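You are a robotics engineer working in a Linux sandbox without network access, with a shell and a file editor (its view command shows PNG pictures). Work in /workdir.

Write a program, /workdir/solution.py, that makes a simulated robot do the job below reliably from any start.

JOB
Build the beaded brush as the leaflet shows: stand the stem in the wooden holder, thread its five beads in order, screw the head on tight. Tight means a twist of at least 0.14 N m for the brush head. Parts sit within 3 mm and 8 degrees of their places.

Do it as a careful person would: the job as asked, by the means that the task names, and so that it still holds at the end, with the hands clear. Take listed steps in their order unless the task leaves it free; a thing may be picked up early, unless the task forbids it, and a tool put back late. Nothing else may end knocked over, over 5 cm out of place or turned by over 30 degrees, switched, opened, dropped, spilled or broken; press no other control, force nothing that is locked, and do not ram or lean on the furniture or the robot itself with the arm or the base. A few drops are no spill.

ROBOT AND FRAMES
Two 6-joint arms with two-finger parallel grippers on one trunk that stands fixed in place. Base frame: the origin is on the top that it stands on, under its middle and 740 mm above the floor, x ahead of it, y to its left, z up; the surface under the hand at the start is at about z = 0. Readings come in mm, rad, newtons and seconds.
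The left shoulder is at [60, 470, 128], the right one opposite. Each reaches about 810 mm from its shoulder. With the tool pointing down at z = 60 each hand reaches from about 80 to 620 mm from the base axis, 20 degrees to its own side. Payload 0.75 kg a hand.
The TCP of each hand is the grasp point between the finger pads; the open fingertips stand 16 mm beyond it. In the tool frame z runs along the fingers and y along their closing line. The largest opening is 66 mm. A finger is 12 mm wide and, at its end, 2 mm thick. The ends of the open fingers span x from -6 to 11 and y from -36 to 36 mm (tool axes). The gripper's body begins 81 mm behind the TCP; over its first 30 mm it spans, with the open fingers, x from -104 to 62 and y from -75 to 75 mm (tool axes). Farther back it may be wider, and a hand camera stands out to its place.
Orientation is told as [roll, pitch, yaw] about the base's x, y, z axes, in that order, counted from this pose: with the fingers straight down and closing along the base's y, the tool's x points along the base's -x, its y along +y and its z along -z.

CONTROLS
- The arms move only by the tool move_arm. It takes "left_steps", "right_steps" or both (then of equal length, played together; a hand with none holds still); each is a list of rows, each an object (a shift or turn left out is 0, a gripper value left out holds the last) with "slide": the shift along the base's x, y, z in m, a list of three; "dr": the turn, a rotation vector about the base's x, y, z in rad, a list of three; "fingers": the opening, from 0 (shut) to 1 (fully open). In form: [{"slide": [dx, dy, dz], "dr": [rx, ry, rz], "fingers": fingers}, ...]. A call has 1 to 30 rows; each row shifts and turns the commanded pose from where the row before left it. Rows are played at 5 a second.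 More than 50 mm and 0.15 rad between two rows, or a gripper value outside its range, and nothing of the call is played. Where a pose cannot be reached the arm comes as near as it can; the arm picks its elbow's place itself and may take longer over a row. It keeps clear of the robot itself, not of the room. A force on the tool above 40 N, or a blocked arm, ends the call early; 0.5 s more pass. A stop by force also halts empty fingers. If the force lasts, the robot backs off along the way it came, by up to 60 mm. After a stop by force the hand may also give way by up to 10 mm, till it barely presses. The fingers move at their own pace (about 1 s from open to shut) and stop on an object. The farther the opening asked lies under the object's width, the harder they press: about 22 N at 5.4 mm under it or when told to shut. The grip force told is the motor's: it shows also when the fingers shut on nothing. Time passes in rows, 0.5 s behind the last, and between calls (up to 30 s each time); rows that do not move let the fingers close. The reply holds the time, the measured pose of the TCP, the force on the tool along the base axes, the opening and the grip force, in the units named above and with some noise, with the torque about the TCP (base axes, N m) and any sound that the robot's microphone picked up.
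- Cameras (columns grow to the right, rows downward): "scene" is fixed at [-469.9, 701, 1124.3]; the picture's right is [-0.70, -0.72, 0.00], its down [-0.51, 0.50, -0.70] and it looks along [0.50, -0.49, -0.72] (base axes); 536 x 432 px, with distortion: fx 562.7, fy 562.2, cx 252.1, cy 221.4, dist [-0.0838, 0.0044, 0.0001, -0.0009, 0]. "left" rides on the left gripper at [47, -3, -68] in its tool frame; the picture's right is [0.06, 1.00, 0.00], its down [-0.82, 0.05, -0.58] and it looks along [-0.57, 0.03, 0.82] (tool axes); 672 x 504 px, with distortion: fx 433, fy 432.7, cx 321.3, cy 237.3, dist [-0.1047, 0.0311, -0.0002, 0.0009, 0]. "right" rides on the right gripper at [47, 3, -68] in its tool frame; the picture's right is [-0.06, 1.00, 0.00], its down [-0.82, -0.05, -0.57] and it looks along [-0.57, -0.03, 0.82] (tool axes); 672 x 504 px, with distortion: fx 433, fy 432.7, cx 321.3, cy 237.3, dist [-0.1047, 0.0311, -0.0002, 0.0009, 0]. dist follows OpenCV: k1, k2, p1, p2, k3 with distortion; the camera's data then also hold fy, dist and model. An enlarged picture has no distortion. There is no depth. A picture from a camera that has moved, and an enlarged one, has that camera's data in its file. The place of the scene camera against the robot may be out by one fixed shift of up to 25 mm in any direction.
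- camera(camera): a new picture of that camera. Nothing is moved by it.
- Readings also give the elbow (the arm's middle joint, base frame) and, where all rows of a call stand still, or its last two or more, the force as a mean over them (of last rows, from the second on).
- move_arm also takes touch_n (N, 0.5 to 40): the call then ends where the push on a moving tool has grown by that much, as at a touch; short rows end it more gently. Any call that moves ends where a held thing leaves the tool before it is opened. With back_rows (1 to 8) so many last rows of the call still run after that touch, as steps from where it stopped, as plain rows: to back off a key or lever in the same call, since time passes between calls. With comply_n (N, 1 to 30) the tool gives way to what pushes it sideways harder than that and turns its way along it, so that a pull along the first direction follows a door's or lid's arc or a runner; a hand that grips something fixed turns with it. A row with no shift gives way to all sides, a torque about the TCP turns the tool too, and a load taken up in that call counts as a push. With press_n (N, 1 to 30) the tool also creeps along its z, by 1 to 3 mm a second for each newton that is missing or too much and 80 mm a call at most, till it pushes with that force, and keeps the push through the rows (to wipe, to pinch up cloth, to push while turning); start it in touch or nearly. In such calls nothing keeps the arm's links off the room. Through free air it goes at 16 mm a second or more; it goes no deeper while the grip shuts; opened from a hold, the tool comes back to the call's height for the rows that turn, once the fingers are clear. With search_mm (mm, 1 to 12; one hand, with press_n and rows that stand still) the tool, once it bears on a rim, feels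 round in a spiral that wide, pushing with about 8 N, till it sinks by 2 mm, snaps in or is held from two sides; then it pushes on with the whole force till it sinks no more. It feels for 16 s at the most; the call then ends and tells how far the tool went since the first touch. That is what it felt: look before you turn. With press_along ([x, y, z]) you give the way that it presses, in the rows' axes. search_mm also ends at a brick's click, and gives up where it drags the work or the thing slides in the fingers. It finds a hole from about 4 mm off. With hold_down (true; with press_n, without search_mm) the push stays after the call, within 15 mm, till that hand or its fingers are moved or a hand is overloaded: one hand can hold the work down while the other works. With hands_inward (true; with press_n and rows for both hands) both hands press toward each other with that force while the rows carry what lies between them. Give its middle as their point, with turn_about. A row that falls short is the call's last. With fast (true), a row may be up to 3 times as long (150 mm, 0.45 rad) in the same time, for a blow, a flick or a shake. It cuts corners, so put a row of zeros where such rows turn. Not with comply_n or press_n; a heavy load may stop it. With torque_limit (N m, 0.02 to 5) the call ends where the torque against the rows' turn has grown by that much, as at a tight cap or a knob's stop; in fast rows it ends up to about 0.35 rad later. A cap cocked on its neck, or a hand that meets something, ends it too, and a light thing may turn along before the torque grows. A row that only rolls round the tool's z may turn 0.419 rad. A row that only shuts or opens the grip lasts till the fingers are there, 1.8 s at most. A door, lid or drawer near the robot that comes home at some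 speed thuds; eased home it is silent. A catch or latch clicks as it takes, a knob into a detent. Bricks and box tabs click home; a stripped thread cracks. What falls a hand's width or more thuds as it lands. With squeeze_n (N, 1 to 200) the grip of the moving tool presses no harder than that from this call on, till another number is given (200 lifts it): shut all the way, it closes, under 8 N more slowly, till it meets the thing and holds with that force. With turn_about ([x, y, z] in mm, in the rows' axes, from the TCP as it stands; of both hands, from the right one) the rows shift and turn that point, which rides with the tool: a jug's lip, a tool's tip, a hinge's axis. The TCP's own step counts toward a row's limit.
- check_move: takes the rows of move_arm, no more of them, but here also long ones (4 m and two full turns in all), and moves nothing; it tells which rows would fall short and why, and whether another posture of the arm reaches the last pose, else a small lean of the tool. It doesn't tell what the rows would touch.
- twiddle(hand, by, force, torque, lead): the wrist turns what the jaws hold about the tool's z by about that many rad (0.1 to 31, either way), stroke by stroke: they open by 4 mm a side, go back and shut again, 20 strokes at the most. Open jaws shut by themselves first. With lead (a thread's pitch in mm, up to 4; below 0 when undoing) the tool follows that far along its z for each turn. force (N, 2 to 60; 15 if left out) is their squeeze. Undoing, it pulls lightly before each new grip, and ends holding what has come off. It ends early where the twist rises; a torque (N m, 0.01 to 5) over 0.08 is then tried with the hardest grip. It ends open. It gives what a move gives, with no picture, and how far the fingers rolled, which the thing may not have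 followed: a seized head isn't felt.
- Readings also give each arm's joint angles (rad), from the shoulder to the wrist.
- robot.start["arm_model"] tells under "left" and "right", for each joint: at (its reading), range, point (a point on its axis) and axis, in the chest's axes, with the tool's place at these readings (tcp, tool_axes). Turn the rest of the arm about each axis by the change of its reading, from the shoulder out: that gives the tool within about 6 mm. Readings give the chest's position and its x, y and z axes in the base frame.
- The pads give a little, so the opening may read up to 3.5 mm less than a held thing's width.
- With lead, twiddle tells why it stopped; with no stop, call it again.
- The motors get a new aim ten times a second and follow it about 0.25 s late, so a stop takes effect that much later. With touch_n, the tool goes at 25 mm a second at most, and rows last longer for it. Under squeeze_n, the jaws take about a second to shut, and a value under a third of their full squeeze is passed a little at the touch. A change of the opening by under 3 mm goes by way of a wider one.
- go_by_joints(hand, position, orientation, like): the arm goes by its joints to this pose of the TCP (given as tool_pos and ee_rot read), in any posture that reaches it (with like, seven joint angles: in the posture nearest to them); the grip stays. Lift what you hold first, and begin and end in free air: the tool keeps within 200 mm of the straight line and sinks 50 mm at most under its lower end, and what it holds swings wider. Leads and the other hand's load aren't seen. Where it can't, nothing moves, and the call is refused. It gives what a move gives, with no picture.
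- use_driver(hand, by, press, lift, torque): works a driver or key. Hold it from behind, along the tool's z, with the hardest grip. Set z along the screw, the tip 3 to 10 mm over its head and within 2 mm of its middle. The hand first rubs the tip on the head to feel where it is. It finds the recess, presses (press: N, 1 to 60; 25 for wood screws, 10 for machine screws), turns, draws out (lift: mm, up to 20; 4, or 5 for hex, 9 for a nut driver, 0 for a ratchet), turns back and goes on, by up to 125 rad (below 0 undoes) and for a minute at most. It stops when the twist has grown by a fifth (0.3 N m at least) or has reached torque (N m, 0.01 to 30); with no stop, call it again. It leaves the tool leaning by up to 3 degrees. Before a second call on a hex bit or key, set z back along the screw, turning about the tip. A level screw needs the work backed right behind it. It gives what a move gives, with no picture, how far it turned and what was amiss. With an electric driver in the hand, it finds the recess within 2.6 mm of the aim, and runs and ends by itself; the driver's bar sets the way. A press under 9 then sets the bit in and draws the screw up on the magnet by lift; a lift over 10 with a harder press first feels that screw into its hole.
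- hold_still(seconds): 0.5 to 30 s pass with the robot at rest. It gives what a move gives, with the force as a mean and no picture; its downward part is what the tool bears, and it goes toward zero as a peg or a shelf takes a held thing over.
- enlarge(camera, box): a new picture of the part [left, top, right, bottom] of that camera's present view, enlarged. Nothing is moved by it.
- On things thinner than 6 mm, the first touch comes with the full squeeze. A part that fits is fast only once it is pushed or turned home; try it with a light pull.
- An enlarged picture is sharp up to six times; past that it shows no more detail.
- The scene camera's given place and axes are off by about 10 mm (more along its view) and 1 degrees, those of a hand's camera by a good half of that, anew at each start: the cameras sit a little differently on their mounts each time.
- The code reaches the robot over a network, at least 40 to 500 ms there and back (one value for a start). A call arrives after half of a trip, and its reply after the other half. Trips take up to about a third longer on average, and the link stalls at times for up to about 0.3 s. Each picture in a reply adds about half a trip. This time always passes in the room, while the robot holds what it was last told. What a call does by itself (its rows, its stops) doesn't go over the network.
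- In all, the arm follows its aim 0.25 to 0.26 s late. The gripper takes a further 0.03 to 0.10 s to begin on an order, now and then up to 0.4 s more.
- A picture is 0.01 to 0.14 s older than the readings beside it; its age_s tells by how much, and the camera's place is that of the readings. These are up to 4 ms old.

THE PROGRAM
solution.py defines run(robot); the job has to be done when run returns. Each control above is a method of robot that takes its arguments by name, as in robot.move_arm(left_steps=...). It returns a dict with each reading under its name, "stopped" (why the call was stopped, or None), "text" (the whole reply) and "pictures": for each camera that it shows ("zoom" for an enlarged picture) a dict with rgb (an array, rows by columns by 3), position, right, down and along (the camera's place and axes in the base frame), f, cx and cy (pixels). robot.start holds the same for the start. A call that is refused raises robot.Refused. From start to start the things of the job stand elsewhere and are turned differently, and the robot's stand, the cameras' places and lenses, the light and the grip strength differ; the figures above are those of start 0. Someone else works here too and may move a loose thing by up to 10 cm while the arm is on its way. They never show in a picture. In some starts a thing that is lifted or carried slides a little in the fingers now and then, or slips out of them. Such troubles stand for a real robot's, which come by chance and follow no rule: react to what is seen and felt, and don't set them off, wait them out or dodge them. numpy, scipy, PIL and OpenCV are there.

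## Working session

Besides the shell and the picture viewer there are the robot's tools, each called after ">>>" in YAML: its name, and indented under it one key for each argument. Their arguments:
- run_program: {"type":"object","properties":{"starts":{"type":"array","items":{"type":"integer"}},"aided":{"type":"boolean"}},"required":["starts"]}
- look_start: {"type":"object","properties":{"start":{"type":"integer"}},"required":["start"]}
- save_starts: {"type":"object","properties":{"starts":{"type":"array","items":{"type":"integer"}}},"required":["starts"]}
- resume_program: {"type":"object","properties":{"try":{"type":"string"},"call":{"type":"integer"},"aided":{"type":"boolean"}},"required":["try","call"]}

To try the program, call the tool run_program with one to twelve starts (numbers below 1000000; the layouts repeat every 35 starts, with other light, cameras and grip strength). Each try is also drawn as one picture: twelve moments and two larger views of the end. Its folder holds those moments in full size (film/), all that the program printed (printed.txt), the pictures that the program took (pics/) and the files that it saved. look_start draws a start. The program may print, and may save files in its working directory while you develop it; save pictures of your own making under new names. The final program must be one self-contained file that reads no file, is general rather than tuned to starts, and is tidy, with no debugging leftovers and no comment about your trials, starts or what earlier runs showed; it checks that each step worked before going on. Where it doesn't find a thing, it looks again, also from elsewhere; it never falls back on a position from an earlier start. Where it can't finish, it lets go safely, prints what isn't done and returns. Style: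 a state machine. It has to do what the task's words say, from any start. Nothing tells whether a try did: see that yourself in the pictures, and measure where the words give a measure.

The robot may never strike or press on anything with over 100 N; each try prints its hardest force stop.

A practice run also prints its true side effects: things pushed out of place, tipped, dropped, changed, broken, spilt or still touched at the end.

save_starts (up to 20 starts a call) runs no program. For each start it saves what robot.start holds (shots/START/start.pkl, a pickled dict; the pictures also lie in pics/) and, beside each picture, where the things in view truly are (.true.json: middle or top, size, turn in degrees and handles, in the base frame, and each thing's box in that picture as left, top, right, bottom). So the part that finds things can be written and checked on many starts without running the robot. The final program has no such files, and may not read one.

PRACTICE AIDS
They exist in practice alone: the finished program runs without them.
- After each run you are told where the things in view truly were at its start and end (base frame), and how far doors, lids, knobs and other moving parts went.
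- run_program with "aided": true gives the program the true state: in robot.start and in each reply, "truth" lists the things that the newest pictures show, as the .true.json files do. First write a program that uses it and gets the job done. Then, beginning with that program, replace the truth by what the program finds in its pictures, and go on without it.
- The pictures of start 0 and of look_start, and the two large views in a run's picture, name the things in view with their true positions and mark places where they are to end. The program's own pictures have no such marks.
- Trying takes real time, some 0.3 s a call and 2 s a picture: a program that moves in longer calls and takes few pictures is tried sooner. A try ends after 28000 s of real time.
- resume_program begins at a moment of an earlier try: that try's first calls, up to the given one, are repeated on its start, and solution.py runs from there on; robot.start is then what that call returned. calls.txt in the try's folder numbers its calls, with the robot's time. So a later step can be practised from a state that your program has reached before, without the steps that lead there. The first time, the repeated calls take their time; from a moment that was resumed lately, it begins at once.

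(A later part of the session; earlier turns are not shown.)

```bash
cd /workdir && cat src/h_arm.py src/i_job.py
```

```text
# --------------------------------------------------------------------------
# Arms
# --------------------------------------------------------------------------

class Arm:
    """One arm with its gripper and camera. Poses are true ones, in the base frame.

    q: the joint readings. aim: the joint angles that the motors were last told.
    slack: how far the aim is thought to lead each joint against its friction.
    """

    BACKLASH = np.array([2.5, 13.0, 4.5, 2.0, 3.5, 2.0]) * 1e-3

    def __init__(self, robot, hand):
        self.robot, self.hand = robot, hand
        self.rig = Rig(hand, robot.start)
        self.read(robot.start)
        self.aim, self.slack = inverse(hand, Pose(FINGERS_DOWN, robot.start[hand + "_tool_pos"])), np.zeros(6)

    def read(self, reply):
        axes = Rotation.from_euler("xyz", reply[self.hand + "_ee_rot"]).as_matrix() @ FINGERS_DOWN
        self.q = inverse(self.hand, Pose(axes, reply[self.hand + "_tool_pos"]))
        self.opening = reply[self.hand + "_gripper_width"]
        self.force = np.array(reply[self.hand + "_force"])
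        self.twist = np.dot(reply[self.hand + "_ft_torque"], axes[:, 2])

    @property
    def tool(self):
        return self.rig.tool(self.q)

    @property
    def holds(self):
        """Whether the shut fingers have one of the parts between them."""
        return 9 < self.opening < 33

    def rows(self, aims):
        R, p = forward(self.hand, np.vstack([self.aim, aims]))[:2]
        turns = turn_vector(R[1:] @ R[:-1].transpose(0, 2, 1))
        return [{"slide": (s / 1000).tolist(), "dr": t.tolist()} for s, t in zip(np.diff(p, axis=0), turns)]

    def send(self, rows, **options):
        """Play rows; False if the robot stopped them, which sets its aim to where it is."""
        reply = self.robot.move_arm(**{self.hand + "_steps": rows}, **options)
        self.read(reply)
        if reply["stopped"]:
            self.aim, self.slack = self.q, np.zeros(6)
        return not reply["stopped"]

    def play(self, aims, **options):
        for first in range(0, len(aims), 30):
            if not self.send(self.rows(aims[first:first + 30]), **options):
                return False
            self.aim = aims[first:first + 30][-1]
        return True

    def follow(self, corners, pace=35.0, **options):
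        """Go through these joint angles, at pace mm a row at most."""
        before, lead = self.q, self.aim - self.q - self.slack
        aims = [self.aim]
        for corner in corners:
            R, p = forward(self.hand, np.linspace(aims[-1], corner + lead, 9))[:2]
            turns = norm(turn_vector(R[1:] @ R[:-1].transpose(0, 2, 1)), axis=1)
            count = 8 * max(norm(np.diff(p, axis=0), axis=1).max() / pace, turns.max() / 0.13)
            aims += list(np.linspace(aims[-1], corner + lead, int(count) + 2)[1:])
        if not self.play(aims[1:], **options):
            return False
        moved = self.q - before
        led = (abs(moved) > 0.002) & (moved * (aims[-1] - aims[-2]) > 0)
        self.slack = np.clip(np.where(led, np.sign(moved), corners[-1] - self.q), -self.BACKLASH, self.BACKLASH)
        return True

    def line(self, goal, pace=20.0, **options):
        """Go straight to a pose. Joints that turn round are first led through their backlash."""
        start = self.tool
        swing = turn_vector(goal.R @ start.R.T)
        count = int(max(norm(goal.p - start.p) / pace, norm(swing) / 0.12)) + 1
        q, slack, corners = self.q, self.slack, []
        for share in np.arange(1, count + 1) / count:
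            nxt = self.rig.joints(Pose(turn(share * swing) @ start.R, start.p + share * (goal.p - start.p)))
            if nxt is None:
                return False
            slack = np.clip(slack + 3 * (nxt - q), -self.BACKLASH, self.BACKLASH)
            q = nxt
            corners.append(q + slack)
        return self.follow(corners, **options)

    def settle(self, goal, tolerance=0.4, tries=6):
        """Go to a pose and correct what the soft joints leave over."""
        for _ in range(tries):
            if not self.line(goal):
                return False
            if norm(self.tool.p - goal.p) < tolerance and norm(turn_vector(goal.R @ self.tool.R.T)) < 0.008:
                break
        return True

    def can_follow(self, corners):
        """Whether the robot itself finds the way through these joint angles in reach."""
        ends = [self.aim, *corners]
        aims = np.vstack([np.linspace(a, b, 30 // len(corners) + 1)[1:] for a, b in zip(ends, ends[1:])])
        return "fall short" not in self.robot.check_move(**{self.hand + "_steps": self.rows(aims)})["text"]

    def lower(self, goal, entry):
        """Lower the tool plumb to a pose, with most care round the height entry. False at a touch."""
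        pushes = []
        for _ in range(70):
            off = self.tool.p - goal.p
            if off[2] < 0.4:
                return True
            above = self.tool.p[2] - entry
            step = 7.0 if above < -9 and off[2] > 10 else np.clip(above - 6, 2, 5)
            if not self.line(goal.moved(max(off[2] - step, 0) * UP)):
                break
            if len(pushes) > 1 and self.force[2] > np.median(pushes[-8:]) + 7:
                break
            pushes.append(self.force[2])
        return False

    def roll(self, angle, step=0.13, **options):
        """Turn the last joint alone, clockwise as seen along the fingers."""
        turns = np.linspace(0, SIDE[self.hand] * angle, int(abs(angle) / step) + 2)[1:]
        return self.play(self.aim + turns[:, None] * np.eye(6)[5], **options)

    def fingers(self, opening):
        """Open or shut the fingers; they are told anew if a stop has halted them."""
        any(self.send([{"fingers": float(np.clip(opening / 66.0, 0, 1))}, {}]) for _ in range(3))

    def look(self):
        return View(self.rig, self.robot.camera(camera=self.hand)["pictures"][self.hand], self.opening)

    def zoom(self, point, width):
        """An enlarged picture round a point that shows about width mm across."""
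        lens = self.rig.lens
        local = (self.tool @ self.rig.mount()).local(point)
        xy = local[:2] / max(local[2], 1.0)
        middle = [lens["cx"], lens["cy"]] + lens["f"] * xy * (1 + lens["dist"][0] * min(xy @ xy, 1.0))
        full = np.array(lens["rgb"].shape[1::-1])
        size = np.clip(lens["f"] * width / max(local[2], 1.0) / full[0], 1 / 6, 1) * full
        corner = np.clip(middle - size / 2, 0, full - size)
        box = [int(n) for n in np.r_[corner, corner + size]]
        return View(self.rig, self.robot.enlarge(camera=self.hand, box=box)["pictures"]["zoom"], self.opening)
# --------------------------------------------------------------------------
# The job
# --------------------------------------------------------------------------

# Tool poses (x, y, z, yaw, pitch) of the right arm; the left arm's are their mirror images.
PARKED = (220, -470, 290, 0.0, 0.0)
SURVEY = [(170, -430, 270, 0.25, -0.1), (130, -350, 290, 0.7, 0.05), (120, -380, 270, 1.75, -0.1),
          (260, -330, 280, 2.4, 0.0), (290, -180, 290, 2.6, 0.05), (200, -170, 300, 1.5, -0.3),
          (130, -130, 270, 0.1, 0.25), (250, -250, 280, 1.1, 0.3)]


class Setback(Exception):
    """A step did not work."""


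def station(arm, x, y, z, yaw, pitch):
    return Pose(hand_axes(SIDE[arm.hand] * yaw, pitch), [x, SIDE[arm.hand] * y, z])


class Job:
    """A state machine: each state is a method that returns the next one."""

    def __init__(self, robot):
        self.robot, self.world = robot, World()
        self.arms = [Arm(robot, hand) for hand in HANDS]
        self.fitted = []
        self.tries = Counter()
        self.offsets = {}       # per hand: where it sees the rod's tip, from where the tip should be
        self.free_twists = []   # what the wrist reads while the head runs freely
        self.grip = self.seat = self.spin = self.rested = self.turning = None
        self.calibrated = self.direct = self.carrying = self.at_head = self.tight = False

    def run(self):
        state = self.begin
        while state:
            try:
                state = state()
            except (Setback, self.robot.Refused) as setback:
                print(f"{self.part}: {setback}")
                if state == self.finish:
                    break
                state = self.recover if self.again("setback", 12) else self.finish
        missing = [f"the {name} is not fitted" for name in ORDER if name not in self.fitted]
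        missing += ["the head is not tight"] * (not self.tight)
        print("Not done: " + ", ".join(missing) + "." if missing else "The brush is built.")

    @property
    def part(self):
        return ORDER[min(len(self.fitted), len(ORDER) - 1)]

    def again(self, what, most):
        """Count a try with the present part; False once there have been too many."""
        self.tries[self.part, what] += 1
        return self.tries[self.part, what] <= most

    # Moves

    def room(self):
        if self.carrying:
            return Room(self.arm, self.world.solids([self.part]), self.arm.opening,
                        load_balls(self.part, self.grip.hold))
        return Room(self.arm, self.world.solids(), self.arm.opening)

    def must(self, done):
        """Check that a move came to its end, and that a carried part is still there."""
        if self.carrying and not self.arm.holds:
            raise Setback("it left the fingers")
        if not done:
            raise Setback("the arm was stopped")

    def travel(self, goal):
        """Take the arm to a pose by a free way."""
        route = self.room().route(goal)
        if not route or not self.arm.can_follow(route):
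            raise Setback("no free way")
        for corner in route:
            self.must(self.arm.follow([corner]))

    def swing(self, goal):
        """Take the arm to a pose high over the table, by its joints."""
        self.must(self.arm.follow([self.arm.rig.joints(goal)]))

    def use(self, arm):
        """Go on with an arm; the other one is parked first."""
        if arm is not self.arm:
            self.park()
            self.arm = arm

    def park(self):
        self.travel(station(self.arm, *PARKED))

    def let_go(self, opening):
        self.arm.fingers(opening)
        self.carrying = False

    def roll_left(self, angle):
        """How far clockwise the hand at the head has to roll to stand at an angle from its middle."""
        return SIDE[self.arm.hand] * (self.arm.rig.joints(self.turning.tool(angle))[5] - self.arm.q[5])

    def roll_to(self, angle):
        self.must(self.arm.roll(self.roll_left(angle)))

    def back_off(self):
        """Let go, and draw the hand away from what it was at."""
        arm = self.arm
        self.let_go(max(arm.opening, 50 if self.at_head else 40))
        if self.at_head:
            self.at_head = False
            self.roll_to(0)
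            arm.line(self.turning.tool(back=55), pace=10)
        else:
            arm.line(arm.tool.moved(-30 * arm.tool.axis), pace=10)

    def over_seat(self):
        """Whether the part in the fingers is, or last was, on its way into its seat."""
        return norm((self.arm.tool @ self.grip.hold).p[:2] - self.seat.mouth[:2]) < 12

    def draw_out(self):
        """Lift the held part plumb till it is clear of its seat."""
        self.must(self.arm.line(self.seat.tool(self.grip.hold, self.spin, 22), pace=8))

    def put_down(self):
        """Put the held part on a free spot and back off; False if there is no such spot."""
        arm, goal = self.arm, free_spot(self.world, self.grip, self.part, self.rested)
        if goal:
            self.travel(goal.moved(35 * UP))
            arm.lower(goal, goal.p[2])
            self.world.put(self.part, arm.tool @ self.grip.hold)
            self.let_go(self.grip.opening)
            self.must(arm.line(backed_off(arm.tool)[-1]))
        return bool(goal)

    # Looks

    def sweep(self):
        """Take the parked arm over its half of the table and back; gives its pictures."""
        views = []
        for pose in SURVEY:
            self.swing(station(self.arm, *pose))
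            views.append(self.arm.look())
        self.swing(station(self.arm, *PARKED))
        return views

    def views_from(self, poses, point, width):
        """Enlarged pictures of a point from some poses, which lie near the hand."""
        views = []
        for pose in poses:
            self.must(self.arm.line(pose))
            views.append(self.arm.zoom(point, width))
            if self.carrying:
                views[-1].fingers.append(SHAPES[self.part].solid.at(views[-1].tool @ self.grip.hold))
        return views

    def measure(self, name, poses, expected):
        """The exact pose of a thing that lies about where it is expected, seen from some poses; or None."""
        views = self.views_from(poses, expected.p, 55 + 3 * SHAPES[name].high)
        return sharpen(name, views, expected, self.world.blockers([name]), 9)

    def examine(self, name):
        """Look at a thing from three sides and note its pose; False if it is not there."""
        for _ in range(3):
            expected = self.world.poses[name].p
            arm, (poses, cost) = min(((arm, outlooks(self.world, arm, name)) for arm in self.arms),
                                     key=lambda option: option[1][1] + 0.01 * norm(SHOULDER[option[0].hand] - expected))
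            if not poses:
                raise Setback(f"no hand can look at the {name}")
            self.use(arm)
            arm.fingers(66)
            views = []
            for pose in poses:
                self.travel(pose)
                views.append(arm.look())
            pose = self.world.recognise(name, views)
            if not pose:
                return False
            self.world.put(name, pose)
            if norm(pose.p - expected) < 20:
                return True
        return False

    def sight_load(self):
        """Measure how the part lies in the fingers."""
        grip, size = self.grip, SHAPES[self.part].high
        view = self.arm.zoom((self.arm.tool @ grip.hold).p, 30 + 2.5 * size)
        hold, share = find_load(self.part, [view.place(Pose(np.eye(3), np.zeros(3)))], grip.hold)
        if share > 0.3:
            grip.hold = hold

    # States

    def begin(self):
        """Draw both hands up towards their shoulders, and park them."""
        for self.arm in self.arms:
            tool, shoulder = self.arm.tool, SHOULDER[self.arm.hand]
            out = (tool.p - shoulder)[:2]
            self.swing(Pose(tool.R, [*shoulder[:2] + out * min(1, 300 / norm(out)), PARKED[2]]))
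            self.swing(station(self.arm, *PARKED))
        return self.calibrate

    def calibrate(self):
        """Look over the table, and learn from the pictures where the hands and cameras truly are."""
        views = []
        for self.arm in self.arms:
            own = self.sweep()
            self.arm.rig.balance(own)
            if not find_fingertips(own):
                raise Setback("a hand's camera does not show its fingers")
            views += [view.place() for view in own]
        adjust([arm.rig for arm in self.arms], first_marks(views))
        self.calibrated = True
        self.world.take_stock([view.place() for view in views], self.fitted)
        return self.find_holder

    def survey(self):
        """Look over the whole table again."""
        views = []
        self.park()
        for self.arm in self.arms:
            self.arm.fingers(66)
            views += self.sweep()
        self.world.take_stock(views, self.fitted)
        return self.inspect if self.seat else self.find_holder

    def search(self):
        print(f"{self.part}: looking again")
        return self.survey if self.again("search", 5) else self.finish

    def find_holder(self):
        if "holder" in self.world.poses and self.examine("holder"):
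            self.seat = Seat(self.part, self.world.poses["holder"])
            return self.inspect
        self.world.poses.pop("holder", None)
        return self.search

    def inspect(self):
        """Find how the next part lies."""
        if self.part not in self.world.poses or not self.examine(self.part):
            return self.search
        return self.accept if self.seat.takes(self.world.poses[self.part]) else self.plan

    def plan(self):
        """Choose an arm and a grip, and go there."""
        for self.grip, self.direct in grips(self.world, self.arms, self.part)[:40:3]:
            arm = self.grip.arm
            self.use(arm)
            room, hover = Room(arm, self.world.solids(), self.grip.opening), backed_off(self.grip.tool)[-1]
            route = room.route(hover)
            if route and arm.can_follow([*route, room.joints(self.grip.tool)]):
                arm.fingers(self.grip.opening)
                self.travel(hover)
                return self.approach
        raise Setback("no grip is free")

    def approach(self):
        """Measure the part on the way in, and go round it."""
        arm, grip = self.arm, self.grip
        expected = grip.tool @ grip.hold
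        self.rested = self.measure(self.part, backed_off(grip.tool)[:0:-1], expected)
        if not self.rested:
            self.must(arm.line(backed_off(grip.tool)[-1]))
            return self.inspect if self.again("approach", 4) else self.search
        goal = grip.tool.moved(self.rested.p - expected.p)
        for distance in (16, 10, 6, 3.5, 1.5):
            self.must(arm.line(goal.moved(-distance * goal.axis), pace=6))
        self.must(arm.settle(goal, 1.3, 3))
        return self.grasp

    def grasp(self):
        """Shut the fingers on the part and lift it."""
        arm, grip = self.arm, self.grip
        grip.hold = arm.tool.inverse() @ self.rested
        grip.hold.p[1] = 0
        arm.fingers(0)
        if not arm.holds:
            raise Setback("the fingers missed it")
        self.carrying = True
        self.must(arm.line(arm.tool.moved(15 * UP), pace=5))
        self.must(arm.line(arm.tool.moved(20 * UP), pace=10))
        self.sight_load()
        return self.carry if self.direct else self.set_down

    def carry(self):
        """Bring the part to its seat."""
        self.seat = Seat(self.part, self.world.poses["holder"])
        if self.part != "stem":
            self.seat.mouth += self.offsets.get(self.arm.hand, 0)
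        cost, self.spin = self.seat.best_spin(self.arm, self.world.solids([self.part]), self.grip.hold,
                                              self.grip.opening)
        if cost == np.inf:
            return self.set_down
        self.travel(self.seat.outlooks(self.grip.hold, self.spin)[0])
        self.sight_load()
        return self.align

    def align(self):
        """Measure the socket or the rod's tip, in the posture in which the part will go in."""
        arm, seat = self.arm, self.seat
        poses = seat.outlooks(self.grip.hold, self.spin)
        if self.part == "stem":
            holder = self.measure("holder", poses, seat.holder)
            if not holder:
                raise Setback("the socket can't be made out")
            seat.mouth = holder.place([0, 0, SHAPES["holder"].high])
            self.spin += wrap(np.arctan2(holder.R[1, 0], holder.R[0, 0]) - self.spin, np.pi / 3)
        else:
            reach = 10 if self.offsets.pop(arm.hand, None) is None else 5
            tip = find_tip(self.views_from(poses, seat.mouth - 4 * UP, 55), seat.mouth, reach)
            if tip is None:
                raise Setback("the rod's tip can't be made out")
            seat.mouth, self.offsets[arm.hand] = tip, tip - Seat(self.part, seat.holder).mouth
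        return self.insert

    def insert(self):
        """Lower the part into the socket or onto the rod, as far as it goes."""
        arm, seat = self.arm, self.seat
        self.must(arm.line(seat.tool(self.grip.hold, self.spin, 19), pace=10))
        self.sight_load()
        entry = seat.tool(self.grip.hold, self.spin, 0).p[2]
        end = -1.0 if self.part == "head" else 1.0
        arm.lower(seat.tool(self.grip.hold, self.spin, end - seat.depth), entry)
        self.must(True)
        if entry - arm.tool.p[2] > min(seat.depth - 2.7, 9):
            return self.release
        self.draw_out()
        print(f"{self.part}: it did not go in")
        return self.carry if self.again("insert", 3) else self.set_down

    def release(self):
        """Let go, back off, and see that the part sits where it belongs."""
        seat = self.seat
        self.let_go(self.grip.opening)
        self.world.poses[self.part] = seat.part(self.spin, -seat.depth)
        pose = self.measure(self.part, backed_off(self.arm.tool)[1:], self.world.poses[self.part])
        return self.accept if pose and seat.takes(pose) else self.inspect

    def accept(self):
        """Note that the part is on its seat, and turn to the next one."""
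        name, holder = self.part, self.world.poses["holder"]
        seat = Seat(name, holder)
        self.world.poses[name] = seat.part(seat.spins[0], -seat.depth)
        self.fitted.append(name)
        self.seat = Seat(self.part, holder)
        return self.reach_head if name == "head" else self.inspect

    def set_down(self):
        """Put the part down, to take it anew."""
        return self.inspect if self.again("set down", 4) and self.put_down() else self.finish

    def reach_head(self):
        """Bring an upright hand round the head."""
        head = self.world.poses["head"]
        place = head.place([0, 0, SCREW_GRIP])
        self.turning = turning = max((Turning(self.world, arm, place) for arm in self.arms), key=lambda turning:
                                     np.ptp(turning.span) - 0.001 * norm(SHOULDER[turning.arm.hand] - place))
        if np.ptp(turning.span) < 1:
            raise Setback("no hand can turn it")
        self.use(turning.arm)
        self.arm.fingers(66)
        poses = [turning.tool(back=55, aside=aside) for aside in (22, -22)]
        self.travel(poses[0])
        head = self.measure("head", poses, head.moved(self.offsets.get(self.arm.hand, 0)))
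        if not head:
            self.fitted.pop()
            return self.inspect if self.again("reach", 4) else self.finish
        turning.place = head.place([0, 0, SCREW_GRIP])
        self.must(self.arm.line(turning.tool(back=40)))
        self.must(self.arm.line(turning.tool(), pace=10))
        self.at_head = True
        return self.stroke

    def stroke(self):
        """Take a new grip and turn the head till the wrist is at its end or the twist rises."""
        arm, (first, last) = self.arm, self.turning.span
        arm.fingers(50)
        self.roll_to(first)
        self.must(arm.settle(self.turning.tool(first), 1.0, 4))
        arm.fingers(0)
        if not arm.holds:
            raise Setback("it is not between the fingers")
        for _ in range(3):
            if not arm.roll((first - last) / 3, 0.1, torque_limit=0.08):
                return self.tighten
            self.free_twists.append(-arm.twist)
        if not self.again("stroke", 45 / (first - last)):
            raise Setback("its thread does not take")
        return self.stroke

    def tighten(self):
        """Turn on in small steps till the twist lies well over what counts as tight."""
        arm, twists = self.arm, []
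        friction = np.median(self.free_twists) if self.free_twists else 0.08
        while self.roll_left(self.turning.span[1]) > 0.04 and len(twists) < 40:
            self.must(arm.roll(0.04))
            twists.append(-arm.twist - friction)
            if len(twists) > 2 and np.mean(twists[-3:]) > TIGHT + 0.06:
                break
        self.tight = len(twists) > 2 and np.mean(twists[-3:]) > TIGHT + (0.06 if len(twists) < 40 else 0.02)
        return self.finish if self.tight or not self.again("tighten", 8) else self.stroke

    def recover(self):
        """After a setback: go on with a part that is still held, else let go, back off and look again."""
        arm = self.arm
        if not self.calibrated:
            return self.begin
        lost = self.carrying
        if self.carrying:
            arm.fingers(0)
            if arm.holds:
                if self.over_seat():
                    self.draw_out()
                return self.carry if self.again("carry", 3) else self.set_down
        threaded = lost and self.over_seat()
        self.back_off()
        if "head" in self.fitted:
            return self.reach_head
        if threaded:
            self.world.poses[self.part] = self.seat.part(self.spin, -self.seat.depth)
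        return self.inspect if threaded or self.seat and not lost and self.again("inspect", 2) else self.search

    def finish(self):
        """Let go and take the hand clear."""
        if self.carrying and not self.put_down():
            self.arm.lower(self.arm.tool.moved(-self.arm.tool.p[2] * UP), 0)
        self.back_off()
        self.park()


def run(robot):
    Job(robot).run()
```

```bash
cd /workdir && cat src/d_view.py src/e_fit.py
```

```text
# --------------------------------------------------------------------------
# Cameras and pictures
# --------------------------------------------------------------------------

class Rig:
    """What turns one arm's joint readings into true poses of its tool and camera.

    errors: six joint offsets, the shift of the arm's base and the turn of the camera on its mount.
    fingertips: the point between the fingertips, in the camera's frame.
    """

    SPREAD = np.array([0.03] * 3 + [0.06] * 3 + [6.0] * 3 + [0.01] * 3)

    def __init__(self, hand, start):
        self.hand = hand
        self.lens = start["pictures"][hand]
        tool = Pose(np.array(start["arm_model"][hand]["tool_axes"]).T, start[hand + "_tool_pos"])
        self.told_mount = tool.inverse() @ self.told_camera(self.lens)
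        self.errors = np.zeros(12)
        self.fingertips = self.told_mount.local(FINGERTIPS)
        self.gains = np.ones(3)

    @staticmethod
    def told_camera(picture):
        axes = np.column_stack([picture["right"], picture["down"], picture["along"]])
        return Pose(Rotation.from_matrix(axes).as_matrix(), picture["position"])

    def mount(self, errors=None):
        R = turn((self.errors if errors is None else errors)[9:]) @ self.told_mount.R
        return Pose(R, FINGERTIPS - R @ self.fingertips)

    def tool(self, q):
        R, p = forward(self.hand, q + self.errors[:6])[:2]
        return Pose(R, p + self.errors[6:9])

    def joints(self, pose):
        """The readings at which the tool truly has this pose, or None."""
        q = inverse(self.hand, pose.moved(-self.errors[6:9]))
        return None if q is None else q - self.errors[:6]

    def cameras(self, q, errors):
        """Axes and places of the camera for many readings at once."""
        R, p = forward(self.hand, q + errors[:6])[:2]
        mount = self.mount(errors)
        return R @ mount.R, p + errors[6:9] + R @ mount.p

    def balance(self, views):
        """Set the colour gains so that the table's colour comes out as (1, 1, 1)."""
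        table = np.array([150, 0, 0]) + grid((150, 6), (400, 6), (0, 1))
        rgb = np.concatenate([sample(cv2.blur(view.rgb, (5, 5)), view.project(table[view.sees(table)]))
                              for view in views])
        rgb = rgb[rgb.min(1) > 40].astype(float)
        chroma = np.log(rgb[:, [0, 2]] / rgb[:, 1:2])
        centre = np.median(chroma, 0)
        for radius in (0.2, 0.1, 0.06, 0.06):
            centre = np.median(chroma[norm(chroma - centre, axis=1) < radius], 0)
        level = np.median(rgb[norm(chroma - centre, axis=1) < 0.06, 1])
        self.gains = 1 / (level * np.exp([centre[0], 0, centre[1]]))


def ramp(x, zero, one):
    return np.clip((x - zero) / (one - zero), 0, 1)


# Warmth, green tint and brightness, from red, green and blue.
OPPONENTS = np.array([[1, 0, -1], [-0.5, 1, -0.5], [0.3, 0.5, 0.2]], np.float32)

# How well a pixel fits a colour, from the logarithms of these three against the table's.
COLOURS = {
    "teal": lambda w, t, b: ramp(t, 0.1, 0.25) * ramp(w, -0.05, -0.2),
    "purple": lambda w, t, b: ramp(t, -0.12, -0.28) * ramp(w + 0.2 * t, 0.15, 0.05),
    "pink": lambda w, t, b: ramp(t, -0.12, -0.25) * ramp(w + 0.2 * t, 0.1, 0.25) * ramp(b, -1.6, -1.2),
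    "gold": lambda w, t, b: ramp(t - 0.165 * w, -0.02, 0.02) * ramp(w, 0.45, 0.75),
    "orange": lambda w, t, b: ramp(w, 1.05, 1.3) * ramp(t - 0.17 * w, 0, -0.04) * ramp(t, 0.03, 0.08),
    "wood": lambda w, t, b: ramp(w, 0.4, 0.55) * ramp(abs(t - 0.11 * w), 0.07, 0.04) * ramp(b, -1.1, -0.8),
    "brown": lambda w, t, b: ramp(w, 0.3, 0.55) * ramp(t - 0.04 * w, 0.01, -0.02) * ramp(t, -0.2, -0.12),
    "pale": lambda w, t, b: (ramp(w + 0.25 * b.clip(0, 0.5), 0.14, 0.24) * ramp(w, 0.62, 0.5)
                             * ramp(abs(t), 0.1, 0.06) * ramp(b, -0.7, -0.3)),
    "dark": lambda w, t, b: ramp(b, -0.25, -0.6) * ramp(w, 0.05, 0.15) * ramp(w, 0.7, 0.5),
    "table": lambda w, t, b: ramp(abs(w), 0.17, 0.1) * ramp(abs(t), 0.09, 0.05) * ramp(b, -1.2, -0.9),
}


def sample(image, uv):
    """Bilinear values of an image at the pixels uv[..., 2]; 0 outside."""
    flat = np.asarray(uv, np.float32).reshape(-1, 2)
    flat = np.clip(np.pad(flat, ((0, 256 - len(flat) % 256), (0, 0))), -9, 9999).reshape(-1, 256, 2)
    values = cv2.remap(image, flat, None, cv2.INTER_LINEAR).reshape((-1,) + image.shape[2:])
    return values[:uv.size // 2].reshape(uv.shape[:-1] + image.shape[2:])


class View:
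    """A picture of a hand's camera, free of distortion, with the arm's readings."""

    MARGIN = 20

    def __init__(self, rig, picture, opening):
        self.rig, self.opening = rig, opening
        self.q = inverse(rig.hand, rig.told_camera(picture) @ rig.told_mount.inverse())
        self.f = picture["f"]
        self.centre = np.array([picture["cx"], picture["cy"]], float)
        self.rgb = np.asarray(picture["rgb"], np.uint8)
        self.frame = np.ones(self.rgb.shape[:2], np.float32)
        if "dist" in picture:
            lens = np.array([[self.f, 0, self.centre[0]], [0, picture["fy"], self.centre[1]], [0, 0, 1]])
            self.centre += self.MARGIN
            ideal = np.array([[self.f, 0, self.centre[0]], [0, self.f, self.centre[1]], [0, 0, 1]])
            size = tuple(n + 2 * self.MARGIN for n in self.rgb.shape[1::-1])
            maps = cv2.initUndistortRectifyMap(lens, np.array(picture["dist"], float), None, ideal, size,
                                               cv2.CV_32FC1)
            self.rgb = cv2.remap(self.rgb, *maps, cv2.INTER_CUBIC, borderMode=cv2.BORDER_REPLICATE)
            self.frame = cv2.remap(self.frame, *maps, cv2.INTER_NEAREST)
        self.frame = cv2.erode(self.frame, np.ones((7, 7)), borderValue=0)
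        self.maps = {}
        self.place()

    def place(self, tool=None):
        """Take the poses of the tool and the camera from the rig as it is now, or from a given tool."""
        self.tool = tool or self.rig.tool(self.q)
        self.camera = self.tool @ self.rig.mount()
        self.fingers = [solid.at(self.tool @ side) for side in finger_places(self.opening)
                        for solid in (FINGER, KNUCKLE)]
        return self

    @cached_property
    def image(self):
        return cv2.GaussianBlur(self.rgb.astype(np.float32), (0, 0), 0.8) * self.rig.gains.astype(np.float32)

    @cached_property
    def colours(self):
        colours = cv2.transform(np.log(self.image + 0.04), OPPONENTS)
        coarse = colours[::8, ::8].reshape(-1, 3)
        table = coarse[COLOURS["table"](*coarse.T) > 0.5]
        if len(table) > 200:
            colours[..., 2] -= np.clip(np.median(table[:, 2]), -0.4, 0.4)
        return colours

    def likeness(self, colour):
        if colour not in self.maps:
            self.maps[colour] = COLOURS[colour](*cv2.split(self.colours)).astype(np.float32) * self.frame
        return self.maps[colour]

    def project(self, points):
        local = self.camera.local(points)
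        return self.centre + self.f * local[..., :2] / np.maximum(local[..., 2:], 1.0)

    def rays(self, uv):
        xy = (np.asarray(uv, float) - self.centre) / self.f
        return unit(np.concatenate([xy, np.ones(xy.shape[:-1] + (1,))], -1)) @ self.camera.R.T

    def on_level(self, uv, z):
        """Where the rays through these pixels meet the height z."""
        eye, rays = self.camera.p, self.rays(uv)
        return eye + rays * ((z - eye[2]) / np.minimum(rays[..., 2:], -0.02))

    def scale(self, points):
        """Pixels per mm at some points."""
        return self.f / np.maximum(self.camera.local(points)[..., 2], 1.0)

    def sees(self, points, blockers=()):
        """Which points lie in the picture, and neither behind a finger nor behind a blocker."""
        seen = sample(self.frame, self.project(points)) > 0.99
        for solid in [*self.fingers, *blockers]:
            if seen.any():
                seen[seen] = ~solid.hides(self.camera.p, points[seen], 0.6)
        return seen

    def across(self, points, tangents):
        """The pixels of some edge points, and the directions across the edges there."""
        uv = self.project(points)
        return uv, unit(self.project(points + 0.01 * tangents) - uv)[..., ::-1] * [1, -1]

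    def contrast(self, points, tangents, width):
        """How clearly (0 to 1) the colours differ on the two sides of some edge points."""
        uv, normals = self.across(points, tangents)
        step = sample(self.colours, uv + width * normals) - sample(self.colours, uv - width * normals)
        step = norm(step * [1.2, 2.0, 1.0], axis=-1)
        return step / (step + 0.25)

    def find_edges(self, uv, normals, reach):
        """How far along the normals the clearest edge lies, within reach pixels, and how clear it is."""
        offsets = np.arange(-np.ceil(reach) - 1, np.ceil(reach) + 1.1, 0.5)
        lines = uv[:, None] + offsets[:, None] * normals[:, None]
        aside = normals[:, None, ::-1] * [1.5, -1.5]
        profile = sum(sample(self.image, lines + k * aside) for k in (-1, 0, 1)) / 3
        slope = norm((profile[:, 2:] - profile[:, :-2]) @ OPPONENTS.T * [1.2, 2.0, 1.0], axis=-1)
        slope /= profile.mean((1, 2))[:, None] + 0.15
        offsets, rows = offsets[1:-1], np.arange(len(uv))
        peak = (slope[:, 1:-1] >= slope[:, :-2]) & (slope[:, 1:-1] > slope[:, 2:])
        best = (peak * slope[:, 1:-1] * np.exp(-0.7 * (offsets[1:-1] / reach) ** 2)).argmax(1) + 1
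        before, top, after = (slope[rows, best + k] for k in (-1, 0, 1))
        fine = np.clip(0.25 * (after - before) / np.maximum(2 * top - before - after, 1e-6), -0.25, 0.25)
        return offsets[best] + fine, top / (top + 0.03) * peak[rows, best - 1]
# --------------------------------------------------------------------------
# Fitting shapes to pictures
# --------------------------------------------------------------------------

def shown_edges(view, shape, pose, blockers=(), above=-np.inf, count=80):
    """The edge points of a shape that a view shows, with their tangents, in the base frame."""
    points, tangents = shape.edges(pose.local(view.camera.p), count)
    points, tangents = pose.place(points), tangents @ pose.R.T
    seen = view.sees(points, blockers) & (points[:, 2] > above)
    return points[seen], tangents[seen]


def grid(*axes):
    """All points of a grid, from (reach, step) for each axis."""
    marks = [np.arange(-int(reach / step), int(reach / step) + 1) * step for reach, step in axes]
    return np.stack(np.meshgrid(*marks, indexing="ij"), -1).reshape(-1, len(axes))


def best_by_edges(views, shape, pose, shifts, width=0.4, **limits):
    """The pose with the one of these shifts at which its edges show best; and their score, up to 1."""
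    total, count = np.zeros(len(shifts)), 12
    for view in views:
        points, tangents = shown_edges(view, shape, pose, count=48, **limits)
        if len(points):
            reach = max(1.3, width * view.scale(pose.p))
            total += view.contrast(points + shifts[:, None], tangents, reach).sum(1)
            count += len(points)
    return pose.moved(shifts[total.argmax()] * (total.max() > 0)), total.max() / count


def best_of(fits, count=1):
    """The best of some pairs (pose, score)."""
    return sorted(fits, key=lambda fit: -fit[1])[:count]


def cube(reach, step):
    return grid(*[(reach, step)] * 3)


def refine(views, shape, pose, spread, reaches=(1.2, 0.8, 0.5, 0.35), **limits):
    """Move a pose till the shape's edges lie on those in the views.

    spread says how far it may be expected to go: three shifts and three turns in the base frame.
    Returns the pose and the share of its edges that were found.
    """
    first, weights, share = pose, 1 / np.square(np.maximum(spread, 1e-6)), 0.0
    for reach in reaches:
        rows, gaps, clear, noise = [], [], [], []
        for view in views:
            points, tangents = shown_edges(view, shape, pose, **limits)
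            if len(points) < 5:
                continue
            uv, normals = view.across(points, tangents)
            scale = view.scale(points)
            offsets, clearness = view.find_edges(uv, normals, max(2.0, reach * scale.mean()))
            depthwise = -(normals * (uv - view.centre)).sum(1) / view.f
            across = np.column_stack([normals, depthwise]) @ view.camera.R.T
            rows.append(np.hstack([across, np.cross(points - pose.p, across)]))
            gaps.append(offsets / scale)
            clear.append(clearness)
            noise.append(np.hypot(0.6 / scale, 0.25 * reach))
        if not rows:
            return pose, 0.0
        rows, gaps, clear, noise = (np.concatenate(x) for x in (rows, gaps, clear, noise))
        gone, step = np.r_[pose.p - first.p, turn_vector(pose.R @ first.R.T)], np.zeros(6)
        for tolerance in (4.0, 2.5, 1.5, 1.5):
            trust = clear / (1 + ((gaps - rows @ step) / (tolerance * noise)) ** 2) ** 2
            weighted = rows.T * (0.2 * trust / noise ** 2)
            step = np.linalg.solve(weighted @ rows + np.diag(weights), weighted @ gaps - weights * gone)
        pose, share = Pose(turn(step[3:]) @ pose.R, pose.p + step[:3]), trust.mean()
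    return pose, share


def blobs(view, colour):
    """Middles and areas of the patches of a colour, and how much paper lies round each."""
    mask = cv2.morphologyEx(np.uint8(view.likeness(colour) > 0.5), cv2.MORPH_CLOSE, np.ones((3, 3)))
    mask = cv2.morphologyEx(mask, cv2.MORPH_OPEN, np.ones((3, 3)))
    found = []
    for contour in cv2.findContours(mask, cv2.RETR_CCOMP, cv2.CHAIN_APPROX_SIMPLE)[0]:
        hull = cv2.convexHull(contour)
        moments = cv2.moments(hull)
        if moments["m00"] > 25 and cv2.contourArea(contour, oriented=True) < 0:
            middle = np.array([moments["m10"], moments["m01"]]) / moments["m00"]
            around = middle + 1.8 * np.sqrt(moments["m00"] / np.pi) * rings([(1, 0)], 24)[0, :, :2]
            found.append((middle, moments["m00"], sample(view.likeness("pale"), around).mean()))
    return found


def sightings(view, colour, height, area, sizes=(0.25, 2.0)):
    """Pixels and places of the patches that could be a thing of about this area (mm2) at this height."""
    found = []
    for middle, pixels, paper in blobs(view, colour):
        place = view.on_level(middle, height)
        slant = view.rays(middle) @ view.camera.axis
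        size = pixels * slant / view.scale(place) ** 2 / area
        if sizes[0] < size < sizes[1] and paper < 0.65 and on_table(place):
            found.append((middle, place))
    return found


def on_table(place):
    return -130 < place[0] < 680 and abs(place[1]) < 560


def colour_match(views, shape, axes, places, blockers=(), doubt=0.3):
    """For many poses of a shape: how well (up to 1) all its colours show in the views.

    doubt counts as so many views against each pose, which weighs down those that are seen little.
    """
    fit, shown = np.zeros((2, len(shape.skin), len(places)))
    for view in views:
        ends = places + 0.7 * shape.high * axes[:, :, 2]
        rows = np.nonzero(view.sees(places, blockers) | view.sees(ends, blockers))[0]
        if not len(rows):
            continue
        R, p = axes[rows].transpose(0, 2, 1), places[rows, None]
        for i, (colour, skin) in enumerate(shape.skin.items()):
            points = skin[:, 0] @ R + p
            facing = ((skin[:, 1] @ R) * unit(view.camera.p - points)).sum(-1)
            weight = facing * (facing > 0.25)
            weight /= weight.sum(1, keepdims=True) + 1e-9
            weight[weight > 0] *= view.sees(points[weight > 0], blockers)
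            likeness = sample(view.likeness(colour), view.project(points))
            if len(shape.skin) == 1:
                ring = rings([(1.3 * np.hypot(shape.radius, 0.5 * shape.high), 0)], 16)[0] @ view.camera.R.T
                likeness -= sample(view.likeness(colour), view.project(p + ring)).mean(1, keepdims=True)
            fit[i, rows] += (weight * likeness).sum(1)
            shown[i, rows] += weight.sum(1)
    return np.exp(np.log((fit / (shown + doubt)).clip(0.01)).mean(0))


def find_fingertips(views):
    """Measure where the camera sits against the fingertips, which show alike in all these views."""
    view = copy.copy(views[0])
    view.image = np.mean([each.image for each in views], 0)
    view.colours = cv2.transform(np.log(view.image + 0.04), OPPONENTS)
    view.fingers = []
    edges = finger_edges(view.opening)
    pose = view.tool
    for reach, step in ((21, 1.4), (2, 0.4)):
        pose = best_by_edges([view], edges, pose, cube(reach, step), width=step)[0]
    pose, share = refine([view], edges, pose, [3] * 3 + [0.01] * 3)
    if share > 0.4:
        view.rig.fingertips = view.camera.local(pose.place(FINGERTIPS))
    return share > 0.4


def adjust(rigs, marks):
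    """Find the rigs' errors from marks seen in many views.

    marks: {name: (place, heights that it may have, [(view, pixel), ...])}. Returns their places.
    """
    names = list(marks)
    seen = [(i, view, uv) for i, name in enumerate(names) for view, uv in marks[name][2]]
    groups = []
    for rig in rigs:
        own = [(i, view.q, (uv - view.centre) / view.f) for i, view, uv in seen if view.rig is rig]
        groups.append([np.array(column) for column in zip(*own)])

    def misses(x):
        places, out = x[24:].reshape(-1, 3), []
        for rig, errors, group in zip(rigs, x[:24].reshape(2, 12), groups):
            if group:
                R, p = rig.cameras(group[1], errors)
                local = np.einsum("nji,nj->ni", R, places[group[0]] - p)
                out.append(((local[:, :2] / local[:, 2:] - group[2]) / 0.0015).ravel())
        heights = [min(abs(place[2] - z) for z in marks[name][1]) for name, place in zip(names, places)]
        return np.concatenate([*out, np.array(heights) / 0.7])

    def residuals(x, tolerance):
        miss = misses(x)
        return np.r_[np.sign(miss) * tolerance * np.sqrt(np.log1p((miss / tolerance) ** 2)), x[:24] / spread[:24]]

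    x = np.concatenate([rig.errors for rig in rigs] + [marks[name][0] for name in names])
    spread = np.r_[Rig.SPREAD, Rig.SPREAD, np.full(3 * len(names), 10.0)]
    for tolerance in (30, 6, 1.5):
        x = least_squares(residuals, x, x_scale=spread, args=(tolerance,), max_nfev=30, ftol=1e-4).x
    for rig, errors in zip(rigs, x[:24].reshape(2, 12)):
        rig.errors = errors
    return dict(zip(names, x[24:].reshape(-1, 3)))
```

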